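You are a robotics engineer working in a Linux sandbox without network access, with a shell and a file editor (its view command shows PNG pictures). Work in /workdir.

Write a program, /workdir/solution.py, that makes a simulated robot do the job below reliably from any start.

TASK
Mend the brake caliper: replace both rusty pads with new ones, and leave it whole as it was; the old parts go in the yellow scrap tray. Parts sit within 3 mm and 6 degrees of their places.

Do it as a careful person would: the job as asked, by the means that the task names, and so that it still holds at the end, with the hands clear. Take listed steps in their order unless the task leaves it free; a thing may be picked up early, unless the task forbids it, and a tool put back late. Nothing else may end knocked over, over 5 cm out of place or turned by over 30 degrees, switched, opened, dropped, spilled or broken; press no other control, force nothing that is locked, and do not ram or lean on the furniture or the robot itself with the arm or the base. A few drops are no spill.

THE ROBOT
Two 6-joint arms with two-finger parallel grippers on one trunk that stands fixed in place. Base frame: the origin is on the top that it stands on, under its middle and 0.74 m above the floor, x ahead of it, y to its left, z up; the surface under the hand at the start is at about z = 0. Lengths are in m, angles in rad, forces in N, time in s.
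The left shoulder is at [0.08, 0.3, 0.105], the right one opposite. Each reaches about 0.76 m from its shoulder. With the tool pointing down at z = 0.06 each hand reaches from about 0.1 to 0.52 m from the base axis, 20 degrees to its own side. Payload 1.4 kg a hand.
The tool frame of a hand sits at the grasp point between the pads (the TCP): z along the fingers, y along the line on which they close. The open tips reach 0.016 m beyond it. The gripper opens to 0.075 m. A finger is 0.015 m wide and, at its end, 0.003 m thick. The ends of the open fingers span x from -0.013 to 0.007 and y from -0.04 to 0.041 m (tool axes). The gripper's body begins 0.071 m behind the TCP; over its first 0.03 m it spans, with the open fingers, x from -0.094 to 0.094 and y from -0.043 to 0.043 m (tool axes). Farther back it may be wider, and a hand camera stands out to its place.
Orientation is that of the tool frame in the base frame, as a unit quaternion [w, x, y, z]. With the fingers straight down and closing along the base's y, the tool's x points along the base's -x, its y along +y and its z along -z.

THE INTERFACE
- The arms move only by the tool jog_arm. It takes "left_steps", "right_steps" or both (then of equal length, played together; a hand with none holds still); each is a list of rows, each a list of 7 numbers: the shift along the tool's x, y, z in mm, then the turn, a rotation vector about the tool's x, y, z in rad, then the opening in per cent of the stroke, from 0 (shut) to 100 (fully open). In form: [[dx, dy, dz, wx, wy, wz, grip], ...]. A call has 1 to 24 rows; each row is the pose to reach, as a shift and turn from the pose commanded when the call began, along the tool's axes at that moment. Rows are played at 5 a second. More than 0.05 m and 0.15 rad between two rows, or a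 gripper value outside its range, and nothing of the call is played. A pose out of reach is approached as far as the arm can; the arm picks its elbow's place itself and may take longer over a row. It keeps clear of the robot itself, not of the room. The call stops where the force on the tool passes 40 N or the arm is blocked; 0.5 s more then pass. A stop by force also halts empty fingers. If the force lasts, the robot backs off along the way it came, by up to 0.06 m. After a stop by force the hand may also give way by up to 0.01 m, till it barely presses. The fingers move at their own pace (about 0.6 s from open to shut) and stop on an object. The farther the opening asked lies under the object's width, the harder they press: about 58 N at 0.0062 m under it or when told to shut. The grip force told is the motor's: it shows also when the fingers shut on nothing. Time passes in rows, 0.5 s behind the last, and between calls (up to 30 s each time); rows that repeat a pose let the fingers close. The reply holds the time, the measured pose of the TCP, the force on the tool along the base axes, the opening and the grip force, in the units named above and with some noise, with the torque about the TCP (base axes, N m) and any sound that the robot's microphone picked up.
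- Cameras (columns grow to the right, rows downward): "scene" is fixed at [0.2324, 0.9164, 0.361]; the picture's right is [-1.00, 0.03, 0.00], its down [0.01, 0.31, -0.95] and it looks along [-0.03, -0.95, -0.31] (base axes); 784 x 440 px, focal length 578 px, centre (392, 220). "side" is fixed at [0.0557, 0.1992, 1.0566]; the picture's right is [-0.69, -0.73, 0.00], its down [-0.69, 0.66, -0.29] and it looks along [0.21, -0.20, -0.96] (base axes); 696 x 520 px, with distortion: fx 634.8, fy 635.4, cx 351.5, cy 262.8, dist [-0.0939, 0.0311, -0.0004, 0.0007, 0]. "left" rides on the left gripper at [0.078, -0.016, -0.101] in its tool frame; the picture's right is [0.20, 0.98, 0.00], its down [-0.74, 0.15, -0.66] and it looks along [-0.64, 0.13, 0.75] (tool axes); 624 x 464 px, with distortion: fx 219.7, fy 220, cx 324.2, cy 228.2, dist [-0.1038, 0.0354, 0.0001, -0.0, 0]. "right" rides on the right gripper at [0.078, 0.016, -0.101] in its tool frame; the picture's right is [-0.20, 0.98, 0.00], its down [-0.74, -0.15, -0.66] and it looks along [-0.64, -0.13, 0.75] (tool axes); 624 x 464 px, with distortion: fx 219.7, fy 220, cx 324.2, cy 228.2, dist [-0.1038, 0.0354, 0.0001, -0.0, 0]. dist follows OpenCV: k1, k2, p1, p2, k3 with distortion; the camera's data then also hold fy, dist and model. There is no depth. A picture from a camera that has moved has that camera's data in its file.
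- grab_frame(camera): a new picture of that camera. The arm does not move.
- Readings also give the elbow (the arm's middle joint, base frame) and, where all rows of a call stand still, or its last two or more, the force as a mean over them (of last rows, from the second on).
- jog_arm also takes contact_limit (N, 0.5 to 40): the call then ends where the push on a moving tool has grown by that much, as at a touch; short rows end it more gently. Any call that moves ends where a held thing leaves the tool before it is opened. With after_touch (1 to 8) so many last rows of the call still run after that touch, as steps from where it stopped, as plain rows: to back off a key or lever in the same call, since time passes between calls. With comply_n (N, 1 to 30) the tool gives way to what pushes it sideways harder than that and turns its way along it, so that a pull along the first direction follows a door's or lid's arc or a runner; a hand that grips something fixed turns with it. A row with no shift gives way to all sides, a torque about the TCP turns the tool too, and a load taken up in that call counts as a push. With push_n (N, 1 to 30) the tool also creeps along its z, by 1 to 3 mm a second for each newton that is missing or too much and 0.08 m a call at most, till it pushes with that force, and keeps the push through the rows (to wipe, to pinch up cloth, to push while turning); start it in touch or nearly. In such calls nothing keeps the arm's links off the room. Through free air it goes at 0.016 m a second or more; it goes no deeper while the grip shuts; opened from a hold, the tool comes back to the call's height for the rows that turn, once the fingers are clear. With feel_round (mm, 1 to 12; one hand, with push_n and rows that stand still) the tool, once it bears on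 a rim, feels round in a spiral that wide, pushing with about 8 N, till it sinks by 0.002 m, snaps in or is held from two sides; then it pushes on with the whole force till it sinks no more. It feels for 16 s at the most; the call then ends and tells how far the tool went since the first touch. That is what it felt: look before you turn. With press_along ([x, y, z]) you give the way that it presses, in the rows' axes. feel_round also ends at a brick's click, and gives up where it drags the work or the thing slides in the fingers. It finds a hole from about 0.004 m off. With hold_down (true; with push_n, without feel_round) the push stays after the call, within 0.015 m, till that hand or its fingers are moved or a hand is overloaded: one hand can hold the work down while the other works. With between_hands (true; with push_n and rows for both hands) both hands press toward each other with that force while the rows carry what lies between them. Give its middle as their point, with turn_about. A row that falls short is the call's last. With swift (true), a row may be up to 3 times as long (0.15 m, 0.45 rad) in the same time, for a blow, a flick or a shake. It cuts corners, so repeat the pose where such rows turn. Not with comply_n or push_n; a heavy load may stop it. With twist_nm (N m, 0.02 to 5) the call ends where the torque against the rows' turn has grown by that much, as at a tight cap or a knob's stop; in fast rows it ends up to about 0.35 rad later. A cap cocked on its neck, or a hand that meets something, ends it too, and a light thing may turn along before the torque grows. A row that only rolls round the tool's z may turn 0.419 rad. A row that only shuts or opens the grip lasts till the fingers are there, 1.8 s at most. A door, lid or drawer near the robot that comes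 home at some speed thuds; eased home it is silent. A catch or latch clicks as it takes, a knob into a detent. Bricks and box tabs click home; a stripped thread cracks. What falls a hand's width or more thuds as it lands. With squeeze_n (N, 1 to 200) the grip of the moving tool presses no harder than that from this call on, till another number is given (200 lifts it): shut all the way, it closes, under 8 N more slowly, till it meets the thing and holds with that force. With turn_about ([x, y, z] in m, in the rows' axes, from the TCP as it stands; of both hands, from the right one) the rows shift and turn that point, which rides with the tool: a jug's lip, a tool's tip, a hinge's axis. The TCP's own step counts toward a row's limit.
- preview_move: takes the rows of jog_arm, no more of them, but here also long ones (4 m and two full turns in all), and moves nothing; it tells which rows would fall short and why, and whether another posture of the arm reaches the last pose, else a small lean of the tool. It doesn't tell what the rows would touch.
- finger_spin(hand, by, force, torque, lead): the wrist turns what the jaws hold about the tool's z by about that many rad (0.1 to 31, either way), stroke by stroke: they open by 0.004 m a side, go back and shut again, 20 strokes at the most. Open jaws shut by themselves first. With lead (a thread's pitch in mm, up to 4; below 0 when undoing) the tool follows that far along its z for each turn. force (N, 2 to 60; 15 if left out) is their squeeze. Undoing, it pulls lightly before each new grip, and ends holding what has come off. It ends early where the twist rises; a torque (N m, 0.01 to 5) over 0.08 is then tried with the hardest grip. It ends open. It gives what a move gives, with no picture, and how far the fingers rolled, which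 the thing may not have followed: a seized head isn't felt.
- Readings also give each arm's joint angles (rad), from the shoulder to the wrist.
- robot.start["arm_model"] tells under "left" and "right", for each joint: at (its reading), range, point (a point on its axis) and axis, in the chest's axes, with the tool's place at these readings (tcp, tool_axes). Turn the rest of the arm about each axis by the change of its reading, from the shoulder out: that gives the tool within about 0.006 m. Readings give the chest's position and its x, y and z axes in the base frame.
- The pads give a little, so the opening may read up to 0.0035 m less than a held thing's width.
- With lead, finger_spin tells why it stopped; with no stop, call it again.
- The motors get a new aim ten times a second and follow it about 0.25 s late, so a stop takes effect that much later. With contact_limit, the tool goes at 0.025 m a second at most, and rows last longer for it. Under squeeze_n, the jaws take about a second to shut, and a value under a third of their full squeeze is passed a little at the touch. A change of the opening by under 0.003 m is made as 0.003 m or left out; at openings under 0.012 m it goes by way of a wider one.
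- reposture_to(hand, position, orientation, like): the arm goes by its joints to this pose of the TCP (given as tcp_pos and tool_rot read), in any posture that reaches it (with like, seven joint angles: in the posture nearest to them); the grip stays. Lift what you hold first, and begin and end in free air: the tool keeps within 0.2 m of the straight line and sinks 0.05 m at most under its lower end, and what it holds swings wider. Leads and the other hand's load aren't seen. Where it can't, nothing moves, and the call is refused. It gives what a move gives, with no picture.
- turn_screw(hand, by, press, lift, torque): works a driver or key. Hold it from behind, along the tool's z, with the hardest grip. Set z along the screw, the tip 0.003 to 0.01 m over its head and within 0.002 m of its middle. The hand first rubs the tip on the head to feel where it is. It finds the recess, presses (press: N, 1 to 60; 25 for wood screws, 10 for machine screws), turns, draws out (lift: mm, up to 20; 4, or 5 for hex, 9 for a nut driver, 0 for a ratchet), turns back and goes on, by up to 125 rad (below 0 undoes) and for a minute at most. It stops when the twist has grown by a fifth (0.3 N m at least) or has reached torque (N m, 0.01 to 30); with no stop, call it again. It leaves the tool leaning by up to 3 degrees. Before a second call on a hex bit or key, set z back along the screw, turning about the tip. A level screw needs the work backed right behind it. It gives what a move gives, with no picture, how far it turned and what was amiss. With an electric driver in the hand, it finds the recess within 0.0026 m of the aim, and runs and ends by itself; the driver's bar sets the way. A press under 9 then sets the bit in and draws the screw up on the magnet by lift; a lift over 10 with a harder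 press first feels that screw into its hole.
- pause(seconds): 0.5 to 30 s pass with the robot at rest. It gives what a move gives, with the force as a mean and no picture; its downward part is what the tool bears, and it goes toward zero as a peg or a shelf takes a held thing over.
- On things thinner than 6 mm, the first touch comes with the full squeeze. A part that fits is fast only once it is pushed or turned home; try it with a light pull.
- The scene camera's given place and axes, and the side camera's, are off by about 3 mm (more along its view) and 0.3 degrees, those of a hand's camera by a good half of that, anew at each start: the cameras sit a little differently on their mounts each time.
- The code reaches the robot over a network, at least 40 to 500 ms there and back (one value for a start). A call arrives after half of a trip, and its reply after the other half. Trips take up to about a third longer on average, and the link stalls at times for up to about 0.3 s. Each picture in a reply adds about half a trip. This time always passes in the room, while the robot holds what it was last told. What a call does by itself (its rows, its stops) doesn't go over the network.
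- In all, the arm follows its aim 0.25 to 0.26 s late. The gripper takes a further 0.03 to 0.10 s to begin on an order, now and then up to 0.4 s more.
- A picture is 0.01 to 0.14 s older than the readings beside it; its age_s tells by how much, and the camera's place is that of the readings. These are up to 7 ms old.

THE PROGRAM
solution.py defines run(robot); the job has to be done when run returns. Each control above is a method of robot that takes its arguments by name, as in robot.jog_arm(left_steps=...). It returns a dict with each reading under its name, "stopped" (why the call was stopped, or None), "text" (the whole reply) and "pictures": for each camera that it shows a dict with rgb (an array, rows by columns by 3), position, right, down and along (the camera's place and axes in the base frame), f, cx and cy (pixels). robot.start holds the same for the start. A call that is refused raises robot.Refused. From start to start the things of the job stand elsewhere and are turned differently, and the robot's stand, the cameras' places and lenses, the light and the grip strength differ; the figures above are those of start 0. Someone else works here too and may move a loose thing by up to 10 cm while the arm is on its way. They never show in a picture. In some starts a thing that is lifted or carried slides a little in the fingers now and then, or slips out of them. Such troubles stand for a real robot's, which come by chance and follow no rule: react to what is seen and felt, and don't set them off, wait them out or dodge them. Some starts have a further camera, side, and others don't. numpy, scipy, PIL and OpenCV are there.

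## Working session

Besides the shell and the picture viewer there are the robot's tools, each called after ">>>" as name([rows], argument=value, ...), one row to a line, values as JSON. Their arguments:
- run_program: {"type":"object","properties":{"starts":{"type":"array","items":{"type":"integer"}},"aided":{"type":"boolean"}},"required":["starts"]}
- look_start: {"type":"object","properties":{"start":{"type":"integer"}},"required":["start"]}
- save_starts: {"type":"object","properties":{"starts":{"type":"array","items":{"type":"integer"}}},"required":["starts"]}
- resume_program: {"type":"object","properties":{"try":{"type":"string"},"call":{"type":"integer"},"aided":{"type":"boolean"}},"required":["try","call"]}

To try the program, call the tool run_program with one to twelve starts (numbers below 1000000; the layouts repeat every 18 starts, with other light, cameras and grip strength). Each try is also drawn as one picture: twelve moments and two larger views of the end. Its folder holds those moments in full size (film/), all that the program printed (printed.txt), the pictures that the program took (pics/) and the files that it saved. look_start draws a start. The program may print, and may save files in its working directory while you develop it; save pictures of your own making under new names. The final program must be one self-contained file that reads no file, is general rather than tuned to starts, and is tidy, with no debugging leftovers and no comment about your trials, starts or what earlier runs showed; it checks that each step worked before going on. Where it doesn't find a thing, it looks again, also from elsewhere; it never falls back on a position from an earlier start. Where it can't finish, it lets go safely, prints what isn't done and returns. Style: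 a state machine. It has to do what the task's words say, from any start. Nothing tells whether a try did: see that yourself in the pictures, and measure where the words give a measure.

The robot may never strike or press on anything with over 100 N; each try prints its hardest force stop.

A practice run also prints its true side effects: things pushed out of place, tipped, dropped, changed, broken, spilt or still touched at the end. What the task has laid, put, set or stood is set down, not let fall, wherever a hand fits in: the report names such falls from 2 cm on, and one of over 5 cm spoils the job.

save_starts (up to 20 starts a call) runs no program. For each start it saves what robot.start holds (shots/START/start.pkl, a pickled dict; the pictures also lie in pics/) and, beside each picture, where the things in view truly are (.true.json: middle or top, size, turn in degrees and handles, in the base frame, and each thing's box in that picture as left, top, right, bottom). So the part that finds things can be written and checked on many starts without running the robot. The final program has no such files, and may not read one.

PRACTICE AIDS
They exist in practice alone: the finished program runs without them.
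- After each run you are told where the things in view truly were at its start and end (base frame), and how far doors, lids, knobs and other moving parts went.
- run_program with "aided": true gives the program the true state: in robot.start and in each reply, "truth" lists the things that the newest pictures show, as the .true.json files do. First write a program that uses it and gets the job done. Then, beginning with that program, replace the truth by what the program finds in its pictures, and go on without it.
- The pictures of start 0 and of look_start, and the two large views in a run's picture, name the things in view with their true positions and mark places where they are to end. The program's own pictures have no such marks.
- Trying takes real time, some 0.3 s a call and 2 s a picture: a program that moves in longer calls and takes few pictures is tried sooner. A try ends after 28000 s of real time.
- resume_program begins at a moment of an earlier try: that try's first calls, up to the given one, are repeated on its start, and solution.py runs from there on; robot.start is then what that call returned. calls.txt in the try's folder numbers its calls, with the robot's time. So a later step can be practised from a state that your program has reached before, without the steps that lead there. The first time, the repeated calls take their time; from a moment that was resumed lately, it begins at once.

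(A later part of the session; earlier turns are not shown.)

```bash
cd /workdir && sed -n 275,300p src/f_job.py && cat src/e_world.py
```

```text
            if distance(arm.pose, self.tool_for(frame)) > 3:
                arm.glide(self.tool_for(frame))
            self.see_held(self.caliper)
            arm.settle(self.tool_for(frame))

    def drawn(self):
        """How far the pin at hand is out of its seat."""
        return -(inverse(self.caliper.pose @ PIN_SEATS[self.side]) @ self.part.pose)[0, 3]

    def pin_tool(self, drawn):
        return self.tool_for(PIN_SEATS[self.side] @ at(x=-drawn))

    def slide_pin(self, target, hardest):
        """Slide the held pin along its holes, pressing as hard as that takes; returns whether it clicked home."""
        arm, force, clicked = self.grip.arm, 0., False
        sign = np.sign(target - self.drawn())
        direction = -sign * self.caliper.pose[:3, 0]
        for _ in range(60):
            goal = self.drawn() + sign * min(5, sign * (target - self.drawn()))
            arm.glide(self.pin_tool(goal), force=force * direction)
            lag = sign * (goal - self.drawn())
            log(f'  slide {goal:.0f} F{force:.1f}', show(offset(arm.pose, self.pin_tool(goal))), arm.reply[arm.side + '_force'], arm.heard, true_pin(self, self.side))  #D
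            if sign * (target - self.drawn()) < 1 or (force >= hardest and lag > 1) or clicked:
                break
            clicked = bool(arm.heard) and goal < 4
            force = 0 if lag < -4 else np.clip(force + lag / arm.give(direction), 0, hardest)
# ------------------------------------------------------------------------- the bench

# How far a thing may be from where it is expected: x, y, z in mm and turns in degrees, along its own axes.
ON_TABLE = (15, 15, .2, .15, .15, 10)
STANDING = (12, 12, .3, .3, 3, 10)
LYING = (15, 15, 3, 4, 4, 12)
LEANING = (10, 10, 4, 5, 5, 8)
IN_SLOT = (1, 1, .4, .5, 2, 1.5)
ON_PADS = (2, 3, 2, 5, 4, 4)
IN_LUG = (4, .4, .4, .01, 2, 1.5)
IN_FINGERS = (1.5, .4, 2, 1, 4, 1)
SLIDING = (.25, .2, 3, .5, 1, .5)
SWINGING = (4, .5, 6, 2, 10, 2)
DRIFT = (.3, .3, .3, .3, .3, .3)
EASY = 25
CLEARLY = .12    # by how much a fit has to be better to count against the expected one
# The ways in which each body can rest on the table: its pose, the turns to try, and its slack.
PAD_RESTS = [(np.eye(4), range(0, 360, 15), STANDING), (at(pitch=-90), range(0, 360, 15), LYING),
             (at(z=15, pitch=90), range(0, 360, 15), LYING)]
RESTS = {CALIPER: [(np.eye(4), range(-20, 21, 10), ON_TABLE)], TRAY: [(np.eye(4), range(-90, 90, 10), ON_TABLE)],
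         HOLDER: [(np.eye(4), range(0, 360, 10), ON_TABLE)], OLD_PAD: PAD_RESTS, NEW_PAD: PAD_RESTS,
         SPRING: [(np.eye(4), range(0, 180, 10), ON_TABLE)], PIN: [(at(z=6.5, pitch=3), range(0, 360, 10), LYING)]}
# Balls that outline the hand and one finger, in the tool frame: x, y, z, radius.
PALM_BALLS = np.array([(85, 0, -108, 26), (45, 0, -118, 18), (-44, 0, -120, 36), (-44, 0, -170, 55)]
                      + [(x, y, -92, 22) for x in (-75, -40, -5) for y in (-25, 25)], float)
FINGER_BALLS = np.array([(3, 2, 14, 2), (-4, 2, 14, 2), (3, 2, 5, 3), (-11, 2, 5, 3), (1, 3, -5, 4), (-19, 2, -5, 4),
                         (-1, 5, -20, 7), (-16, 4, -20, 7), (-31, 3, -20, 6), (-4, 9, -42, 11), (-27, 7, -42, 11),
                         (-49, 4, -42, 9), (-5, 12, -62, 13), (-75, 4, -64, 10)], float)
MOTOR_RADIUS = 48
# The robot's own mast and shoulders: x, y and z ranges.
ROBOT_BOXES = np.array([[(-60, 50), (-50, 50), (0, 60)], [(-90, 25), (-25, 25), (0, 600)]]
                       + [[(0, 120), (y - 45, y + 45), (0, 160)] for y in (-300, 300)]
                       + [[(15, 105), (y - 105, y + 105), (0, 6)] for y in (-300, 300)], float)

Guess = namedtuple('Guess', 'place slack parent local pivot', defaults=[np.eye(4)])


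class Thing:
    """A body on the bench. It rides with its parent, which is another thing, an arm or nothing."""

    def __init__(self, belief, name, body, material, place='lost', slack=ON_TABLE, parent=None, local=np.eye(4)):
        self.belief, self.name, self.body, self.material = belief, name, body, material
        self.boxes = np.array([np.c_[corners.min(0), corners.max(0)] for corners, _ in body.parts])
        self.place, self.left_at = place, None    # left_at: where it last left a hand
        self.is_now(place, slack, parent, local)

    @property
    def pose(self):
        return self.local if self.parent is None else self.parent.pose @ self.local

    @property
    def known(self):
        return self.place != 'lost' and (not isinstance(self.parent, Thing) or self.parent.known)

    def is_now(self, place, slack, parent, local, pivot=np.eye(4)):
        """Note where the thing has got to, and how far it may be off there about a frame of its own."""
        if self.place == 'held':
            self.left_at = apply(self.pose, self.body.middle)[:2]
        self.place, self.slack, self.parent, self.local, self.pivot = place, in_radians(slack), parent, local, pivot
        self.doubt()

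    def lose(self):
        self.is_now('lost', ON_TABLE, None, self.pose)

    def doubt(self):
        self.belief.loosen(self, 0, self.slack)

    def correct(self, change):
        self.local = self.local @ self.pivot @ nudged(np.eye(4), change) @ inverse(self.pivot)


def centred(body, rest):
    """A resting pose, shifted so that the body's middle is over the origin."""
    return at(*-apply(rest, body.middle)[:2]) @ rest


def box_distance(boxes, points):
    """Distance from each point to the nearest of the boxes."""
    beyond = np.maximum(np.maximum(boxes[:, :, 0] - points[:, None], points[:, None] - boxes[:, :, 1]), 0)
    return np.linalg.norm(beyond, axis=2).min(1)


class Bench:
    """What is known of the things, and the ways of looking at them."""

    def __init__(self, belief):
        self.belief, self.things = belief, []

    def add(self, *description):
        self.things.append(Thing(self.belief, *description))
        return self.things[-1]

    def scene(self, arm, without=()):
        to_camera = inverse(arm.camera)
        return arm.own_parts() + [(thing.body, to_camera @ thing.pose) for thing in self.things
                                  if thing not in without and thing.known]

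    def clearance(self, points, thing):
        """Distance from each point to the robot or to anything known other than this thing."""
        gaps = box_distance(ROBOT_BOXES, points)
        for other in self.things:
            if other is not thing and other.known:
                local = apply(inverse(other.pose), points)
                near = np.linalg.norm(local - other.body.middle, axis=1) < other.body.radius + 70
                gaps[near] = np.minimum(gaps[near], box_distance(other.boxes, local[near]))
        return gaps

    def gaps(self, thing, grip, tools):
        """The least gap round the hand at each of these poses; it counts for more the nearer it is to the tips."""
        def room(centres):
            return np.minimum(self.clearance(centres.reshape(-1, 3), thing).reshape(centres.shape[:2]), centres[..., 2])

        fingers = FINGER_BALLS + (0, grip.opening / 2, 0, 0)
        balls = np.vstack([PALM_BALLS, fingers, fingers * (1, -1, 1, 1)])
        hand = room(np.einsum('nij,bj->nbi', tools[:, :3, :3], balls[:, :3]) + tools[:, None, :3, 3]) - balls[:, 3]
        motors = room(grip.arm.wrist_motors(tools)) - MOTOR_RADIUS
        return np.hstack([hand * np.maximum(120 / (35 - balls[:, 2]), 1), motors]).min(1)

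    def ease(self, thing, grip, frames, wanted=True):
        """How freely a grip takes the thing at each of these poses, up to EASY; below 0 it cannot.

        It is the least of the joints' margins in degrees and of the gaps round the hand in millimetres.
        """
        tools = frames @ grip.pose
        carried = tools.copy()
        carried[:, 2, 3] = CARRY
        margins = [grip.arm.margin(tools), grip.arm.margin(at(z=70) @ tools), grip.arm.margin(carried) + 30]
        ease = np.min(margins, axis=0).clip(max=EASY) * wanted
        ease[ease > 0] = np.minimum(ease[ease > 0], self.gaps(thing, grip, tools[ease > 0]))
        return ease

    def free_spots(self, thing, radius, farthest):
        """Poses on the table, upright or lying as now, that leave a thing this much room, and the room to spare."""
        rests = [centred(thing.body, rest) for k, (rest, _, _) in enumerate(RESTS[thing.body])
                 if k == 0 or rest[2, :3] @ thing.pose[2, :3] > .7]
        pitch = 10 + 5 * len(rests) ** 2
        places = np.array([(x, y, 15.) for x in np.arange(110, farthest, pitch) for y in np.arange(-260, 261, pitch)])
        room = self.clearance(places, thing) - radius
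        turns = np.array([at(yaw=yaw) @ rest for rest in rests for yaw in range(0, 360, 15)])
        spots = np.vstack([pose(place=(x, y, 0)) @ turns for x, y, _ in places[room > 0]])
        return spots, np.repeat(room[room > 0] + 2, len(turns))

    @staticmethod
    def lies_in(thing, tray):
        corners = apply(inverse(tray.pose) @ thing.pose, thing.body.corners)
        return tray.known and (np.abs(corners.mean(0) - tray.body.middle) < (62, 82, 30)).all()

    def outline(self, arm, thing):
        """The shape to look for, with the pads that stand in it if it is the holder, and the rest of the scene."""
        contents = [part for part in self.things if part.parent is thing and part.place == 'holder']
        parts = [piece for part in contents for piece in placed(part.body.parts, part.local)]
        return Body(thing.body.parts + parts, 3) if parts else thing.body, self.scene(arm, [thing] + contents)

    def expectation(self, arm, thing, body):
        """How uncertain a thing's pose is in the camera's frame, and the gain for what is learnt about it."""
        centre, dependence, link = apply(thing.pose, body.middle), {}, thing
        while isinstance(link, Thing):
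            dependence[link], link = levers(link.pose @ link.pivot, centre), link.parent
        if link is not arm:
            dependence[arm.lasting] = dependence[arm.play] = -arm.jacobian(arm.joints + arm.offsets, centre)
        to_camera = np.kron(np.eye(2), arm.camera[:3, :3].T)
        return self.belief.predict({subject: to_camera @ matrix for subject, matrix in dependence.items()})

    def measure(self, arm, view, thing, starts=()):
        """Fit a thing to the view, from where it is expected or from other starts."""
        body, others = self.outline(arm, thing)
        covariance, gain = self.expectation(arm, thing, body)
        expected = inverse(arm.camera) @ thing.pose
        reaches = (10, 7, 5, 3, 2, 2) if thing.parent is None else (6, 4, 3, 2, 2)
        result = max((fit(view, body, start, others, expected, covariance, reaches) for start in starts or [expected]),
                     key=lambda found: found.quality * found.count ** .5)
        self.last = (expected, result, others)  #D
        return result, body, covariance, gain

    def sight(self, arm, view, thing, good=.4, starts=()):
        """Measure a thing and, if the fit is good, learn from it."""
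        self.belief.loosen(thing, 1, np.minimum(thing.slack / 4, in_radians(DRIFT)))
        result, body, covariance, gain = self.measure(arm, view, thing, starts)
        note(self, arm, view, thing, *self.last, good)  #D
        if result.quality < good:
            return False
        for _ in range(3):
            self.belief.correct(gain @ centred_offset(body, result.pose, inverse(arm.camera) @ thing.pose))
        self.belief.sharpen(covariance, gain, result.information / 2)
        return True

    def follow(self, arm, view, thing):
        """Sight a held thing, which may have slid down between the fingers, or else have swung."""
        pivot = inverse(arm.camera) @ thing.pose @ thing.pivot
        starts = [pivot @ at(z=z, pitch=swing) @ inverse(thing.pivot) for swing in (0, -14, 14) for z in (0, 4, 8)]
        self.belief.loosen(thing, 1, in_radians(SLIDING))
        quality = self.measure(arm, view, thing, starts[:3])[0].quality
        if quality < .65:
            covariance = self.belief.covariance.copy()
            self.belief.loosen(thing, 1, in_radians(SWINGING))
            if self.sight(arm, view, thing, max(.4, quality + CLEARLY), starts):
                return True
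            self.belief.covariance = covariance
        return self.sight(arm, view, thing, .3, starts[:3])

    def track(self, arm, view, thing, good=.45):
        """Sight a thing; if it fits only so-so where it is expected, search its neighbourhood for a better fit."""
        quality = self.measure(arm, view, thing)[0].quality
        if quality < good + .2:
            covariance = self.belief.covariance.copy()
            self.belief.loosen(arm.play, 1, arm.play.spreads)
            if thing.body is not CALIPER:
                thing.doubt()
            if self.sight(arm, view, thing, max(good, quality + CLEARLY), self.neighbours(arm, view, thing)):
                return True
            self.belief.covariance = covariance
        return self.sight(arm, view, thing, good)

    def take_bearings(self, arm, view, landmarks):
        """Track those of the big things that are near and well in sight."""
        for thing in sorted(landmarks, key=lambda landmark: distance(landmark.pose, arm.pose)):
            edges = visible_edges(view, thing.body, inverse(arm.camera) @ thing.pose, self.scene(arm, [thing]))
            if thing.known and distance(thing.pose, arm.pose) < 330 and edges and len(edges[0]) > 200:
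                self.track(arm, view, thing, .55)

    def neighbours(self, arm, view, thing):
        """The expected pose of a thing in the view, and those near it that match the colours best."""
        body, others = self.outline(arm, thing)
        span = np.clip(2.5 * np.sqrt(np.linalg.eigvalsh(self.expectation(arm, thing, body)[0][:3, :3])[-1]), 20, 70)
        to_camera, centre = inverse(arm.camera), at(*apply(thing.pose, body.middle))
        guesses = [to_camera @ centre @ at(z=z * span, yaw=yaw) @ inverse(centre) @ thing.pose
                   for yaw in (-7, 0, 7) for z in (-.25, 0, .25)]
        found = search(view, body, guesses, grid(span, span / 10) @ to_camera[:3, :3].T, others)
        return [to_camera @ thing.pose] + [start for _, start in found[:4]]

    def hot_spots(self, arm, view, thing, near, count):
        """Places on the table, rather near than far, where the view shows most of a thing's colour."""
        pitch, size = 4, thing.body.radius
        x, y = np.meshgrid(np.arange(60, 540, pitch), np.arange(-480, 540, pitch))
        points = apply(inverse(arm.camera), np.c_[x.ravel(), y.ravel(), np.full(x.size, thing.body.middle[2])])
        pixels = view.project(points)
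        heat = np.zeros(len(points), np.float32)
        seen = np.flatnonzero(view.shows(pixels) & (points[:, 2] > 30))
        heat[seen] = view.classes[pixels[seen, 1].astype(int), pixels[seen, 0].astype(int), thing.material]
        hot = np.flatnonzero(heat > .3)
        hidden = cast(self.scene(arm, [thing]), points[hot] / points[hot, 2:])[1]
        heat[hot[(hidden == thing.material) | (hidden == HAND)]] = 0
        heat = cv2.GaussianBlur(np.where(heat > .3, heat, 0).reshape(x.shape), (0, 0), size / pitch / 4)
        heat = np.where(heat > .1, heat, 0) / (1 + (np.hypot(x - near[0], y - near[1]) / 200) ** 2)
        spots = []
        while len(spots) < count and heat.max() > 0:
            best = heat.argmax()
            spots.append((x.flat[best], y.flat[best]))
            heat[np.hypot(x - x.flat[best], y - y.flat[best]) < .8 * size] = 0
        return spots

    def discover(self, arm, view, thing, near):
        """Guesses at where a thing rests on the table or leans on something, from the colours in the view."""
        to_camera, (whole, others) = inverse(arm.camera), self.outline(arm, thing)
        reach = min(.8 * thing.body.radius, 60)
        shifts = grid(reach, reach / 10) @ to_camera[:3, :3].T
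        spots, found = self.hot_spots(arm, view, thing, near, 4), []
        for (x, y), (rest, yaws, slack) in itertools.product(spots, RESTS[thing.body]):
            rest = centred(thing.body, rest)
            guesses = [to_camera @ at(x, y, yaw=yaw) @ rest for yaw in yaws]
            found += [(score, Guess('table', slack, None, arm.camera @ frame, inverse(rest)))
                      for score, frame in search(view, whole, guesses, shifts, others)[:2]]
        found = [(score, guess) for score, guess in sorted(found, key=lambda entry: -entry[0])
                 if self.clearance(apply(guess.local, [thing.body.middle]) + (0, 0, 5), thing)[0] > 3]
        log('discover', thing.name, [(round(float(s), 2), g[3][:3, 3].round(), round(yaw_of(g[3] @ g[4]))) for s, g in found[:3]])  #D
        guesses = [guess for score, guess in found[:5] if score > .45]
        if thing.body in (OLD_PAD, NEW_PAD, SPRING):
            fall = Fall(view, arm.camera, whole, others)
            rests = [centred(whole, rest) for rest, _, _ in RESTS[whole]]
            guesses += [Guess('fallen', LEANING, None, frame, inverse(frame) @ at(*apply(frame, whole.middle)))
                        for places in [[near]] + [fall.in_line(spot) for spot in spots[:2]]
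                        for frame in fall.poses(places, rests)[:6]]
        return guesses

    def identify(self, arm, view, thing, guesses):
        """Take up the guess whose edges and colours fit the view best, if they fit well; a firm rest counts for more."""
        merits = []
        for guess in guesses:
            thing.is_now(*guess)
            result, body, _, _ = self.measure(arm, view, thing)
            pattern = template(view, body, result.pose, self.outline(arm, thing)[1], rim=False)
            colours = view.likeness(*pattern) if pattern else 0
            firm = thing.slack[2] < 3
            edges = result.quality * min(result.count / (90 if firm else 140), 1) * thing.known
            log(f'   guess {guess[0]} {guess[1] is LEANING} q{result.quality:.2f} n{result.count} l{colours:.2f}', apply(arm.camera @ result.pose, body.middle).round(), (arm.camera @ result.pose)[2, :3])  #D
            merits.append((edges > .55 and colours > .4) * edges * colours ** .5 * (1 if firm else .9))
        if max(merits, default=0) > 0:
            thing.is_now(*guesses[np.argmax(merits)])
            if self.sight(arm, view, thing):
                return True
        thing.lose()
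        return False

    def is_bare(self, arm, view, centre, radius):
        """Whether the table shows empty round a point, as far as it is in sight."""
        shifts = grid(radius, 4)
        points = apply(inverse(arm.camera), shifts[np.linalg.norm(shifts, axis=1) <= radius] + [*centre[:2], 0])
        free = points[view.shows(view.project(points)) & (cast(self.scene(arm), points / points[:, 2:])[2] < 0)]
        log('bare', len(free) / len(points), view.likeness(free, np.full(len(free), TABLE)) if len(free) else 0)  #D
        return len(free) > .15 * len(points) and view.likeness(free, np.full(len(free), TABLE)) > .75
```

```bash
cd /workdir && cat src/a_geometry.py src/b_shapes.py src/z_debug.py; cat dev/pops.py
```

```text
"""Replace both rusty pads of the brake caliper with the new ones.

The left hand draws the pins back until they hang in the near lugs, sets the spring
aside and lays the old pads in the tray. The right hand stands each new pad on the
table so that the left one can take it the right way round and lower it into the
caliper. Then the spring goes back and the pins are pressed home.

Every thing is found by fitting its shape to the pictures of the hand cameras; the same
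fits tell how far each arm truly is from its readings. Lengths are in millimetres.
"""
import itertools
from collections import namedtuple

import cv2
import numpy as np
from scipy.spatial import ConvexHull
from scipy.spatial.transform import Rotation

# ----------------------------------------------------------------------------- poses


def rotation(vector):
    return cv2.Rodrigues(np.asarray(vector, float))[0]


def turn_of(matrix):
    return Rotation.from_matrix(matrix[:3, :3]).as_rotvec()


def nearest_rotation(columns):
    u, _, vt = np.linalg.svd(np.array(columns, float).T)
    return u @ vt


def pose(axes=np.eye(3), place=(0, 0, 0)):
    result = np.eye(4)
    result[:3, :3], result[:3, 3] = axes, place
    return result


def at(x=0., y=0., z=0., yaw=0., pitch=0., roll=0.):
    """The pose with this place and these angles in degrees."""
    return pose(Rotation.from_euler('ZYX', [yaw, pitch, roll], degrees=True).as_matrix(), (x, y, z))


def inverse(frame):
    return pose(frame[:3, :3].T, -frame[:3, :3].T @ frame[:3, 3])


def apply(frame, points):
    return np.asarray(points, float) @ frame[:3, :3].T + frame[:3, 3]


def offset(frame, origin):
    """Shift and rotation vector that lead from origin to frame."""
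    return np.r_[frame[:3, 3] - origin[:3, 3], turn_of(frame @ inverse(origin))]


def nudged(frame, change):
    """The frame shifted, and turned about its own origin, by an offset."""
    return pose(rotation(change[3:]) @ frame[:3, :3], frame[:3, 3] + change[:3])


def levers(frame, point):
    """How a shift along and a turn about a frame's axes move a point that rides with it."""
    axes = np.kron(np.eye(2), frame[:3, :3])
    axes[:3] += np.cross(axes[3:].T, point - frame[:3, 3]).T
    return axes


def in_radians(values):
    """Three lengths and three angles, the angles given in degrees."""
    return np.r_[values[:3], np.radians(values[3:])]


def distance(frame, other):
    return np.linalg.norm(frame[:3, 3] - other[:3, 3])


def angle(frame, other):
    return np.degrees(np.linalg.norm(offset(frame, other)[3:]))


def yaw_of(frame):
    return np.degrees(np.arctan2(frame[1, 0], frame[0, 0]))


def tool_at(point, heading, tilt, touch=(0, 0, 0)):
    """Tool pose with its point `touch` at `point`: fingers down, then tilted towards `heading`."""
    return at(*point, yaw=heading, pitch=180 - tilt) @ at(*-np.array(touch, float))


# ---------------------------------------------------------------------------- shapes

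# Edges that border on the last two materials, the hand and steel that mirrors its surroundings, are not used.
RED, BLUE, YELLOW, RUST, STEEL, DARK, TABLE, LINING, WORN, HAND, MIRROR = range(11)
# For each material in this order: its redness, yellowness and log brightness, and their spreads.
COLOUR, SPREAD = np.array([
    [(.55, .05, -.5), (.17, .08, .6)], [(-.17, -.21, -.5), (.12, .08, .6)], [(.06, .45, -.3), (.07, .13, .6)],
    [(.24, .22, -.65), (.06, .08, .5)], [(0, .01, -.25), (.035, .04, .4)], [(0, .02, -1.3), (.04, .05, .6)],
    [(.10, .12, -.45), (.045, .05, .35)], [(.03, .06, -.7), (.04, .05, .6)], [(.12, .16, -1.6), (.08, .11, .4)],
    [(0, .02, -1.3), (.04, .05, .6)], [(0, .01, -.25), (.035, .04, .4)]], np.float32).swapaxes(0, 1)
SIGNS = (-1, 1)
AXES = {'x': [0, 1, 2], 'y': [1, 0, 2], 'z': [1, 2, 0]}


def block(x, y, z, chamfer=0.):
    """Corners of a box that spans these three ranges."""
    ranges = np.sort(np.array([x, y, z], float))
    return np.array([ranges[range(3), ends] + chamfer * (1 - 2 * np.array(ends)) * (np.arange(3) != keep)
                     for ends in itertools.product((0, 1), repeat=3) for keep in range(3 if chamfer else 1)])


def prism(axis, span, outline):
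    return np.array([[h, u, v] for h in span for u, v in outline], float)[:, AXES[axis]]


def lathe(axis, centre, profile, sides, phase=0.):
    turns = phase + np.arange(sides) * 2 * np.pi / sides
    return np.vstack([prism(axis, [h], centre + r * np.c_[np.cos(turns), np.sin(turns)]) for h, r in profile])


def placed(parts, frame):
    return [(apply(frame, corners), material) for corners, material in parts]


def caliper_parts():
    """Origin on the table under the middle; the pins run along x and are drawn towards -x."""
    parts = [(block((-75, 75), (-100, 100), (0, 8), 1.5), BLUE),
             (lathe('z', (31.9, -54), [(76, 4.6), (94.1, 4.6)], 10), DARK),
             (prism('x', (-5, 5), [(s * y, z) for s in SIGNS for y, z in ((35, 8), (35, 60), (12, 66))]), STEEL)]
    for s in SIGNS:
        parts += [(block((s * 22.2, s * 42), (-66, 66), (8, 76), 4), RED),
                  (block((-23, 23), (s * 35, s * 68), (30, 78), 4), RED),
                  (lathe('x', (0, 48), [(s * 39, 25), (s * 51.5, 25), (s * 56, 20.5)], 24), RED),
                  (lathe('x', (s * 53.1, 57.2), [(-40, 6.8), (-48.7, 6.8)], 6), DARK)]
        for t in SIGNS:
            lug = [(t * 24 + u * y, z) for u in SIGNS for y, z in ((8, 70), (8, 91.8), (7.3, 93.6), (5.5, 94.3))]
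            parts += [(prism('x', (s * 22.3, s * 42), lug), RED),
                      (lathe('z', (s * 65.2, t * 90.3), [(8, 6.9), (10.3, 6.9)], 12), STEEL),
                      (lathe('z', (s * 65.2, t * 90.3), [(8, 5.8), (14.1, 5.8)], 6), STEEL)]
    return parts


def pad_parts(paint, lining):
    """Origin at the foot of the back plate, the lining towards +x."""
    plate = [(s * y, z) for s in SIGNS for y, z in ((32, 0), (34, 2), (34, 62))]
    parts = [(prism('x', (0, 5), plate), paint)]
    for s in SIGNS:
        ear = [(s * y, z) for y, z in ((8, 61), (8, 62), (10, 66), (29.7, 66), (34, 61.8), (34, 61))]
        parts += [(prism('x', (0, 5), ear), paint), (block((3, 15), (s * 1.9, s * 30), (0, 42)), lining),
                  (lathe('x', (s * 24, 57.5), [(-.1, 3.7), (5.1, 3.7)], 8), DARK)]
    return parts


def pin_parts():
    """Origin at the end of the head, the shaft along +x."""
    return [(lathe('x', (0, 0), [(0, 6.2), (1, 7.2), (15.5, 7.2), (16.5, 6.2)], 6, np.pi / 6), YELLOW),
            (lathe('x', (0, 0), [(16.5, 6.1), (17.7, 6.1)], 12), STEEL),
            (lathe('x', (0, 0), [(16.5, 2.1), (99, 2.1), (103, 1)], 12), STEEL)]


def spring_parts():
    """Origin under the middle, level with the feet of the wings; the bar runs along x."""
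    wing = [(0, 12.5), (8.1, 12.5), (18, 1.5), (32.1, 1.5), (36.1, 5.2)]
    return [(block((-24.9, 24.9), (-7, 7), (12, 13)), STEEL)] + [
        (prism('x', (-9.9, 9.9), [(s * y, z - below) for y, z in stretch for below in (0, 1)]), material)
        for s in SIGNS for *stretch, material in zip(wing, wing[1:], (STEEL, STEEL, STEEL, MIRROR))]


def holder_parts():
    parts = [(block((-70, 70), (-45, 45), (0, 10), 1.5), DARK)]
    for slot, s in itertools.product((-35, 35), SIGNS):
        parts += [(block((slot + s * 8.1, slot + s * 13), (-39.3, 39.3), (3, 25)), DARK),
                  (block((slot - 9, slot + 9), (s * 35.7, s * 39.3), (3, 25)), DARK)]
    return parts


def tray_parts():
    parts = [(block((-77, 77), (-97, 97), (0, 4)), YELLOW)]
    for s in SIGNS:
        parts += [(block((s * 77, s * 80), (-97, 97), (0, 28)), YELLOW),
                  (block((-77, 77), (s * 97, s * 100), (0, 28)), YELLOW)]
    return parts


def finger_parts(side, material):
    """One finger of the shut gripper, in the tool frame."""
    sections = [[(x, side * y, z) for x, outer in ((5.2, thick), (web, thin)) for y in (inner, outer)]
                for z, web, inner, thick, thin in ((16, -5.9, .4, 3.7, 3.7), (-3.8, -21.9, .3, 6, 3.6),
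                                                   (-50, -65, 3.6, 23.4, 8), (-71, -94, 3.6, 23.4, 8))]
    return [(np.array(near + far), m) for near, far, m in zip(sections, sections[1:], (material, material, HAND))]


class Body:
    """A rigid shape of convex parts, with points along its edges for fitting it to pictures."""

    def __init__(self, parts, pitch=2.):
        self.parts = parts
        self.corners = np.vstack([corners for corners, _ in parts])
        self.materials = np.array([material for _, material in parts])
        self.middle = (self.corners.min(0) + self.corners.max(0)) / 2
        self.radius = np.linalg.norm(self.corners - self.middle, axis=1).max()
        planes, first, samples = [], [], []
        for corners, _ in parts:
            hull = ConvexHull(corners)
            normals = hull.equations[:, :3]
            first.append(len(planes))
            planes += list(np.unique(hull.equations.round(4), axis=0))
            for face, (triangle, neighbours) in enumerate(zip(hull.simplices, hull.neighbors)):
                for opposite, other in enumerate(neighbours):
                    if other > face and normals[face] @ normals[other] < .9995:
                        a, b = corners[np.delete(triangle, opposite)]
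                        length = np.linalg.norm(b - a)
                        count = int(length / pitch + .5)
                        samples += [(a + (b - a) * (k + .5) / count, (b - a) / length, normals[face], normals[other])
                                    for k in range(count)]
        self.planes, self.first = np.array(planes, np.float32), np.array(first)
        self.points, self.directions, self.normals_a, self.normals_b = np.array(samples).transpose(1, 0, 2)

    def skin(self, count):
        """Points strewn evenly over the outside, with their normals and materials."""
        hulls = [(corners, ConvexHull(corners), material) for corners, material in self.parts]
        triangles = np.vstack([corners[hull.simplices] for corners, hull, _ in hulls])
        faces = np.vstack([np.c_[hull.equations[:, :3], np.full(hull.nsimplex, m)] for _, hull, m in hulls])
        areas = np.linalg.norm(np.cross(*(triangles[:, 1:] - triangles[:, :1]).swapaxes(0, 1)), axis=1).cumsum()
        picks = np.searchsorted(areas, (np.arange(count) + .5) / count * areas[-1])
        weights = np.random.default_rng(0).dirichlet(np.ones(3), count)
        points, normals = np.einsum('nk,nkj->nj', weights, triangles[picks]), faces[picks, :3]
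        heights = self.planes[:, :3] @ (points + .05 * normals).T + self.planes[:, 3:]
        outside = (np.maximum.reduceat(heights, self.first) > 0).all(0)
        return points[outside], normals[outside], faces[picks, 3][outside].astype(int)

    def cast(self, frame, rays):
        """Depth, material and face number where the camera's rays meet the body standing at frame."""
        depth, material, face = np.full(len(rays), np.inf), np.full(len(rays), -1), np.full(len(rays), -1)
        centre = apply(frame, self.middle)
        near = np.flatnonzero(centre @ centre - (rays @ centre) ** 2 / (rays ** 2).sum(1) < self.radius ** 2)
        if len(near):
            eye = inverse(frame)[:3, 3].astype(np.float32)
            slope = self.planes[:, :3] @ (rays[near] @ frame[:3, :3]).T.astype(np.float32)
            slope[slope == 0] = 1e-9
            crossing = -(self.planes[:, :3] @ eye + self.planes[:, 3])[:, None] / slope
            inward = np.where(slope < 0, crossing, -np.inf)
            enter = np.maximum.reduceat(inward, self.first)
            leave = np.minimum.reduceat(np.where(slope > 0, crossing, np.inf), self.first)
            enter[(enter > leave) | (enter <= 0)] = np.inf
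            nearest = enter.min(0)
            hit = np.isfinite(nearest)
            depth[near] = nearest
            material[near] = np.where(hit, self.materials[enter.argmin(0)], -1)
            face[near] = np.where(hit, (inward == nearest).argmax(0), -1)
        return depth, material, face


CALIPER, HOLDER, TRAY = Body(caliper_parts(), 3), Body(holder_parts(), 3), Body(tray_parts(), 4)
OLD_PAD, NEW_PAD = Body(pad_parts(RUST, WORN)), Body(pad_parts(BLUE, LINING))
PIN, SPRING = Body(pin_parts(), 1.5), Body(spring_parts(), 1.5)
FINGERS = {side: Body(finger_parts(side, HAND), 20) for side in SIGNS}
PALM = Body([(block((-94, 30), (-60, 60), (-130, -74)), HAND)], 20)

# Where the parts belong, in the frame of the caliper or the holder.
PAD_SEATS = {-1: at(-21.5, 0, 30), 1: at(21.5, 0, 30, yaw=180)}
PIN_SEATS = {side: at(-59.7, side * 24, 87.5) for side in SIGNS}
SPRING_SEAT = at(z=81)
HOLDER_SEATS = {side: at(side * 35 - 7.5, 0, 10) for side in SIGNS}




import pickle, time
np.set_printoptions(precision=2, suppress=True, linewidth=200)
OUT = open('out.txt', 'w'); NOTES = []; VIEWS = []; T0 = time.process_time()
def log(*a): print(*[round(float(x), 2) if isinstance(x, (float, np.floating)) else x for x in a], file=OUT, flush=True)
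def show(e): return '[' + ' '.join(f'{x:.1f}' for x in np.r_[e[:3], np.degrees(e[3:])]) + ']'
_look = Arm.look
def look(self):
    v = _look(self); v.number = len(VIEWS); VIEWS.append(dict(side=self.side, camera=self.camera, width=self.width, mount=self.mount)); return v
Arm.look = look
BODIES = dict(CALIPER=CALIPER, HOLDER=HOLDER, TRAY=TRAY, OLD_PAD=OLD_PAD, NEW_PAD=NEW_PAD, PIN=PIN, SPRING=SPRING, F0=FINGERS[-1], F1=FINGERS[1], PALM=PALM)
def bname(b): return next((k for k, v in BODIES.items() if v is b), None)
def note(bench, arm, view, thing, expected, result, others, good):
    e = offset(arm.camera @ result.pose, arm.camera @ expected)
    t = template(view, thing.body, result.pose, others, False)
    like = view.likeness(*t) if t else -1
    log(f'  #{view.number} n{len(NOTES)} {thing.name} q{result.quality:.2f} n{result.count} l{like:.2f}', show(e), '' if result.quality >= good else 'BAD')
    NOTES.append(dict(view=view.number, name=thing.name, place=thing.place, body=bname(thing.body), pose=result.pose, expected=expected, q=result.quality, others=[(bname(b), T) for b, T in others], camera=arm.camera, d=arm.offsets.copy()))
LAST = {}
_read = Arm.read
def read(self, reply):
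    _read(self, reply); LAST['r'] = reply
    if ' (row ' in reply.get('text', ''): log('TEXT', next(l for l in reply['text'].split('\n') if ' (row ' in l)[:260])
    if 'truth' in reply and 'c' not in LAST:
        c = [t for t in things_of(reply) if t['name'] == 'pad spring']
        if c: LAST['c'] = np.array([*c[0]['centre'][:2], 0]) * 1000
Arm.read = read
def things_of(r):
    t = r.get('truth', []); return t['things'] if isinstance(t, dict) else t
def true_things(job, name):
    return [((np.array(t['centre']) * 1000 - LAST.get('c', 0)).round().astype(int).tolist(), t['yaw'], t['tilt']) for t in things_of(LAST['r']) if t['name'] == name]
def true_pin(job, side):
    return [(-c[0] - 8, c[1] - 24 * side, c[2], y + 90, t - 90) for c, y, t in true_things(job, 'pad pin') if abs(c[1] - 24 * side) < 24]
TRUE_NAMES = {'pin': 'pad pin', 'spring': 'pad spring', 'old pad': 'rusty pad', 'new pad': 'new blue pad', 'tray': 'yellow scrap tray', 'holder': 'pad holder', 'caliper': 'x'}
def save(end=True):
    if end: log('cpu', time.process_time() - T0, 'clock', LAST['r'].get('clock'))
    pickle.dump((VIEWS, NOTES), open('log.pkl', 'wb'))
exec(open('/workdir/dev/mock.py').read())
import re
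m=Mock(0); a=m.arms['left']
for d in sorted(sum((glob.glob(p) for p in sys.argv[1:]),[])):
    if not os.path.exists(d+'/log.pkl'): continue
    V,N=pickle.load(open(d+'/log.pkl','rb')); L=open(d+'/out.txt').read().split('\n')
    for i,l in enumerate(L):
        if l.startswith('== park_pin') and L[i-1].startswith('grasp'):
            k=int(L[i-2].split()[0][1:]); T=at(x=-46)@V[k]['camera']@inverse(V[k]['mount']); tilt=np.degrees(np.arcsin(T[0,2]))
            J=a.jacobian(a.solve(T),T[:3,3]); C=J@np.diag(1/JOINT_STIFFNESS)@J.T
            def ceff(c,soft): return C[0,0]-C[0,c]@np.linalg.solve(C[np.ix_(c,c)]+np.diag(soft),C[c,0])
            R=[]
            for q in L[i+1:]:
                if q.startswith('drawn'): break
                g=re.match(r'  slide (-?\d+) F([\d.]+) \[(\S+) (\S+) (\S+) (\S+) (\S+) (\S+)\] \[(\S+), .*?\] (\w*)',q)
                if g: R.append((float(g[1])-float(g[3]),float(g[2]),g[10],g[4],g[5],g[7],g[8]))
            p=next((j for j,r in enumerate(R) if r[2]),None)
            if p is None: continue
            F=max(r[1] for r in R)
            print(d[5:],T[:2,3].round(),'tilt %.0f give %.1f ceff %.2f %.2f %.2f F %.0f'%(tilt,C[0,0],ceff([1,2],[.01,.01]),ceff([2],[.01]),ceff([1,2,5],[.01,.01,1e-6]),F),'%.0f -> %.0f'%(R[p-1][0],R[p][0]),'per N %.1f'%((R[p][0]-48)/F),R[p][3:])
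```

```bash
cd /workdir && python dev/pops.py 'runs/026_*' 'runs/028_*' && grep -n -A28 '^== park_pin' runs/028_start117/out.txt | cut -c1-170 | head -75
```

```text
026_start100 [161.  74.] tilt 30 give 2.7 ceff 2.17 2.18 2.02 F 10 46 -> 61 per N 1.3 ('2.8', '-2.7', '2.8', '-1.3')
026_start100 [162. 122.] tilt 30 give 2.6 ceff 1.95 1.95 1.81 F 10 42 -> 59 per N 1.1 ('3.9', '-2.7', '2.9', '-1.1')
026_start101 [202.  27.] tilt 30 give 3.0 ceff 2.46 2.46 2.23 F 13 43 -> 63 per N 1.1 ('2.4', '-3.2', '2.4', '-1.8')
026_start101 [203.  74.] tilt 30 give 2.9 ceff 2.20 2.21 2.00 F 8 40 -> 57 per N 1.1 ('1.4', '-2.4', '2.4', '-1.1')
026_start102 [204.  28.] tilt 30 give 3.0 ceff 2.44 2.44 2.21 F 10 46 -> 68 per N 2.1 ('0.6', '-2.4', '4.0', '-1.6')
026_start102 [199.  78.] tilt 30 give 2.9 ceff 2.21 2.21 2.02 F 13 45 -> 64 per N 1.2 ('1.3', '-4.2', '3.2', '-1.4')
026_start103 [256.  78.] tilt 30 give 3.3 ceff 2.34 2.35 2.10 F 10 44 -> 60 per N 1.2 ('3.3', '-3.2', '2.3', '-1.5')
026_start103 [254. 125.] tilt 30 give 3.4 ceff 2.12 2.13 1.92 F 10 43 -> 60 per N 1.1 ('3.2', '-4.0', '3.0', '-0.9')
026_start104 [248.  26.] tilt 30 give 3.3 ceff 2.57 2.57 2.29 F 11 45 -> 64 per N 1.4 ('1.2', '-2.7', '2.5', '-1.7')
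026_start104 [246.  76.] tilt 30 give 3.3 ceff 2.32 2.33 2.08 F 11 53 -> 57 per N 0.8 ('-0.7', '-1.5', '-0.0', '-0.0')
026_start105 [248. 131.] tilt 30 give 3.4 ceff 2.11 2.12 1.92 F 12 50 -> 59 per N 0.9 ('1.5', '-0.0', '1.4', '-0.6')
026_start105 [247. 180.] tilt 30 give 3.7 ceff 1.95 1.96 1.80 F 14 49 -> 58 per N 0.7 ('0.0', '-1.7', '1.0', '-0.5')
026_start106 [249. 132.] tilt 30 give 3.4 ceff 2.09 2.10 1.89 F 16 45 -> 61 per N 0.8 ('-0.8', '-4.6', '2.2', '-1.5')
026_start106 [247. 178.] tilt 30 give 3.7 ceff 1.97 1.99 1.82 F 11 45 -> 60 per N 1.1 ('0.7', '-3.1', '2.3', '-1.2')
026_start107 [200. -28.] tilt 30 give 3.2 ceff 2.75 2.75 2.49 F 9 45 -> 62 per N 1.5 ('0.5', '-3.2', '2.1', '-1.4')
026_start107 [200.  22.] tilt 30 give 3.0 ceff 2.49 2.49 2.26 F 10 49 -> 69 per N 2.0 ('1.7', '-3.1', '3.2', '-1.7')
026_start108 [201.  26.] tilt 30 give 3.0 ceff 2.46 2.46 2.24 F 13 45 -> 65 per N 1.3 ('0.9', '-4.0', '3.5', '-1.4')
026_start108 [202.  74.] tilt 30 give 3.0 ceff 2.22 2.22 2.02 F 12 44 -> 61 per N 1.1 ('1.5', '-4.1', '2.5', '-1.4')
028_start109 [265.  75.] tilt 30 give 3.4 ceff 2.37 2.38 2.12 F 12 40 -> 58 per N 0.8 ('2.2', '-3.6', '2.1', '-1.4')
028_start109 [265. 122.] tilt 30 give 3.5 ceff 2.15 2.16 1.94 F 15 53 -> 62 per N 1.0 ('1.2', '-3.5', '1.8', '-0.5')
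028_start110 [247. -77.] tilt 30 give 3.6 ceff 3.14 3.14 2.77 F 11 46 -> 69 per N 2.0 ('1.9', '-3.0', '2.4', '-2.0')
028_start110 [249. -31.] tilt 30 give 3.4 ceff 2.85 2.85 2.52 F 11 52 -> 59 per N 1.0 ('-0.3', '-2.6', '1.1', '-0.0')
028_start111 [210. -77.] tilt 30 give 3.4 ceff 3.09 3.09 2.78 F 10 47 -> 80 per N 3.3 ('1.4', '-4.6', '6.0', '-2.3')
028_start111 [209. -27.] tilt 30 give 3.2 ceff 2.81 2.81 2.54 F 11 43 -> 61 per N 1.2 ('-0.5', '-3.7', '2.0', '-1.4')
028_start112 [150.  78.] tilt 30 give 2.7 ceff 2.17 2.17 2.04 F 13 44 -> 63 per N 1.1 ('0.4', '-2.7', '3.2', '-1.6')
028_start112 [150. 127.] tilt 30 give 2.6 ceff 1.96 1.96 1.85 F 10 42 -> 62 per N 1.4 ('0.2', '-2.6', '4.0', '-1.3')
028_start113 [263.  73.] tilt 30 give 3.4 ceff 2.39 2.40 2.14 F 13 43 -> 61 per N 1.0 ('3.5', '-4.2', '2.0', '-1.2')
028_start113 [264. 122.] tilt 30 give 3.5 ceff 2.19 2.20 1.99 F 12 44 -> 58 per N 0.8 ('3.1', '-4.5', '1.5', '-0.9')
028_start114 [252.  76.] tilt 30 give 3.3 ceff 2.32 2.33 2.08 F 9 49 -> 62 per N 1.6 ('0.3', '-3.6', '2.3', '-0.9')
028_start114 [251. 125.] tilt 30 give 3.4 ceff 2.14 2.15 1.93 F 12 51 -> 65 per N 1.4 ('0.6', '-3.9', '2.0', '-1.3')
028_start115 [244. 126.] tilt 30 give 3.3 ceff 2.09 2.10 1.89 F 13 48 -> 62 per N 1.1 ('-0.6', '-4.7', '2.3', '-1.2')
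028_start115 [243. 174.] tilt 30 give 3.6 ceff 1.97 1.98 1.82 F 13 45 -> 60 per N 0.9 ('-0.7', '-5.5', '2.0', '-1.2')
028_start116 [157.  75.] tilt 30 give 2.7 ceff 2.18 2.18 2.03 F 13 43 -> 60 per N 1.0 ('2.9', '-2.4', '2.7', '-1.3')
028_start116 [158. 122.] tilt 30 give 2.6 ceff 1.95 1.95 1.82 F 13 49 -> 66 per N 1.4 ('3.9', '-3.0', '3.1', '-1.1')
028_start117 [151.  28.] tilt 8 give 3.3 ceff 3.15 3.33 3.10 F 14 45 -> 87 per N 2.8 ('6.7', '2.9', '9.1', '-1.8')
028_start118 [161.  75.] tilt 30 give 2.7 ceff 2.18 2.18 2.03 F 12 45 -> 63 per N 1.2 ('3.3', '-3.3', '3.0', '-1.1')
028_start118 [161. 124.] tilt 30 give 2.6 ceff 1.94 1.95 1.81 F 11 51 -> 64 per N 1.4 ('2.8', '-2.9', '2.4', '-0.9')
40:== park_pin pin -1 62.2
41-  slide 5 F0.0 [4.0 0.2 -1.4 0.2 -0.8 0.4] [3.4, -0.9, 0.2]  []
42-  slide 6 F1.1 [4.0 0.2 -1.7 0.1 -0.7 0.2] [4.7, -0.5, -0.1]  []
43-  slide 6 F2.3 [4.3 0.7 -1.8 0.4 -1.3 0.0] [4.1, 1.8, 0.6]  []
44-  slide 7 F3.5 [3.9 0.5 -1.7 0.4 -1.3 0.1] [7.7, -0.3, -0.2]  []
45-  slide 8 F4.7 [4.5 0.6 -1.8 0.1 -1.6 0.0] [9.3, -0.9, 1.6]  []
46-  slide 8 F6.0 [4.1 0.2 -1.7 0.2 -1.7 -0.1] [10.0, -0.5, -0.2]  []
47-  slide 9 F7.2 [4.4 0.0 -1.9 0.2 -1.8 -0.2] [9.4, 3.4, -0.2]  []
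48-  slide 9 F8.5 [4.2 0.1 -2.1 0.4 -1.9 -0.1] [11.7, 3.7, -0.6]  []
49-  slide 10 F9.8 [4.2 0.1 -2.3 0.1 -2.0 -0.2] [13.6, 2.1, 0.6]  []
50-  slide 10 F11.0 [3.2 0.2 -1.8 0.4 -1.9 -0.4] [13.8, 2.6, 0.1]  []
51-  slide 12 F12.0 [3.3 0.1 -2.0 0.3 -1.9 -0.3] [14.7, -1.2, 3.5]  []
52-  slide 13 F13.0 [0.6 0.4 -1.9 0.5 -1.8 -0.7] [13.5, 1.4, 1.2]  []
53-  slide 17 F13.3 [1.8 0.1 -2.0 0.4 -1.7 -0.6] [15.1, -1.0, 3.1]  []
54-  slide 20 F13.9 [-0.4 0.4 -1.8 0.5 -1.3 -0.8] [14.6, 1.2, 1.0]  []
55-  slide 25 F13.8 [1.0 0.1 -2.0 0.5 -1.3 -0.7] [17.1, 0.1, 3.9]  []
56-  slide 29 F14.1 [-0.7 0.3 -2.2 0.4 -1.2 -0.7] [15.8, -1.5, 5.9]  []
57-  slide 35 F14.0 [0.3 0.0 -2.2 0.5 -1.2 -0.6] [16.1, 0.4, 3.0]  []
58-  slide 39 F14.1 [-0.7 0.0 -2.1 0.6 -1.1 -0.5] [15.6, 1.6, 0.9]  []
59-  slide 45 F14.0 [0.1 0.3 -1.9 0.4 -1.5 -0.8] [15.9, -0.8, 1.6]  []
60-  slide 50 F14.0 [-36.9 6.7 2.9 1.1 9.1 -1.8] [1.3, -1.9, -0.2] pop []
61-  #10 n14 pin q0.73 n223 l0.65 [-0.5 0.2 0.5 -0.0 -1.2 0.3] 
62-    in hand [0.5 0.2 -0.5 0.0 -1.2 -0.3] 13.8
63-  #10 n15 caliper q0.86 n457 l0.86 [-0.4 -0.2 0.8 -0.0 -0.1 -0.1] 
64-drawn 83.97 []
65-  slide 79 F0.0 [-3.6 0.2 0.9 -0.2 1.3 -0.4] [-3.5, 2.1, -0.9]  []
66-  slide 78 F1.2 [2.0 0.1 -0.4 -0.1 -0.6 0.1] [0.9, -3.0, -0.1]  []
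67-  slide 71 F0.6 [1.7 -0.3 0.5 -0.2 -0.4 0.2] [-1.5, 1.5, -2.1]  []
68-  #11 n16 pin q0.73 n191 l0.64 [-0.3 0.1 0.2 -0.0 -0.5 0.4] 
```

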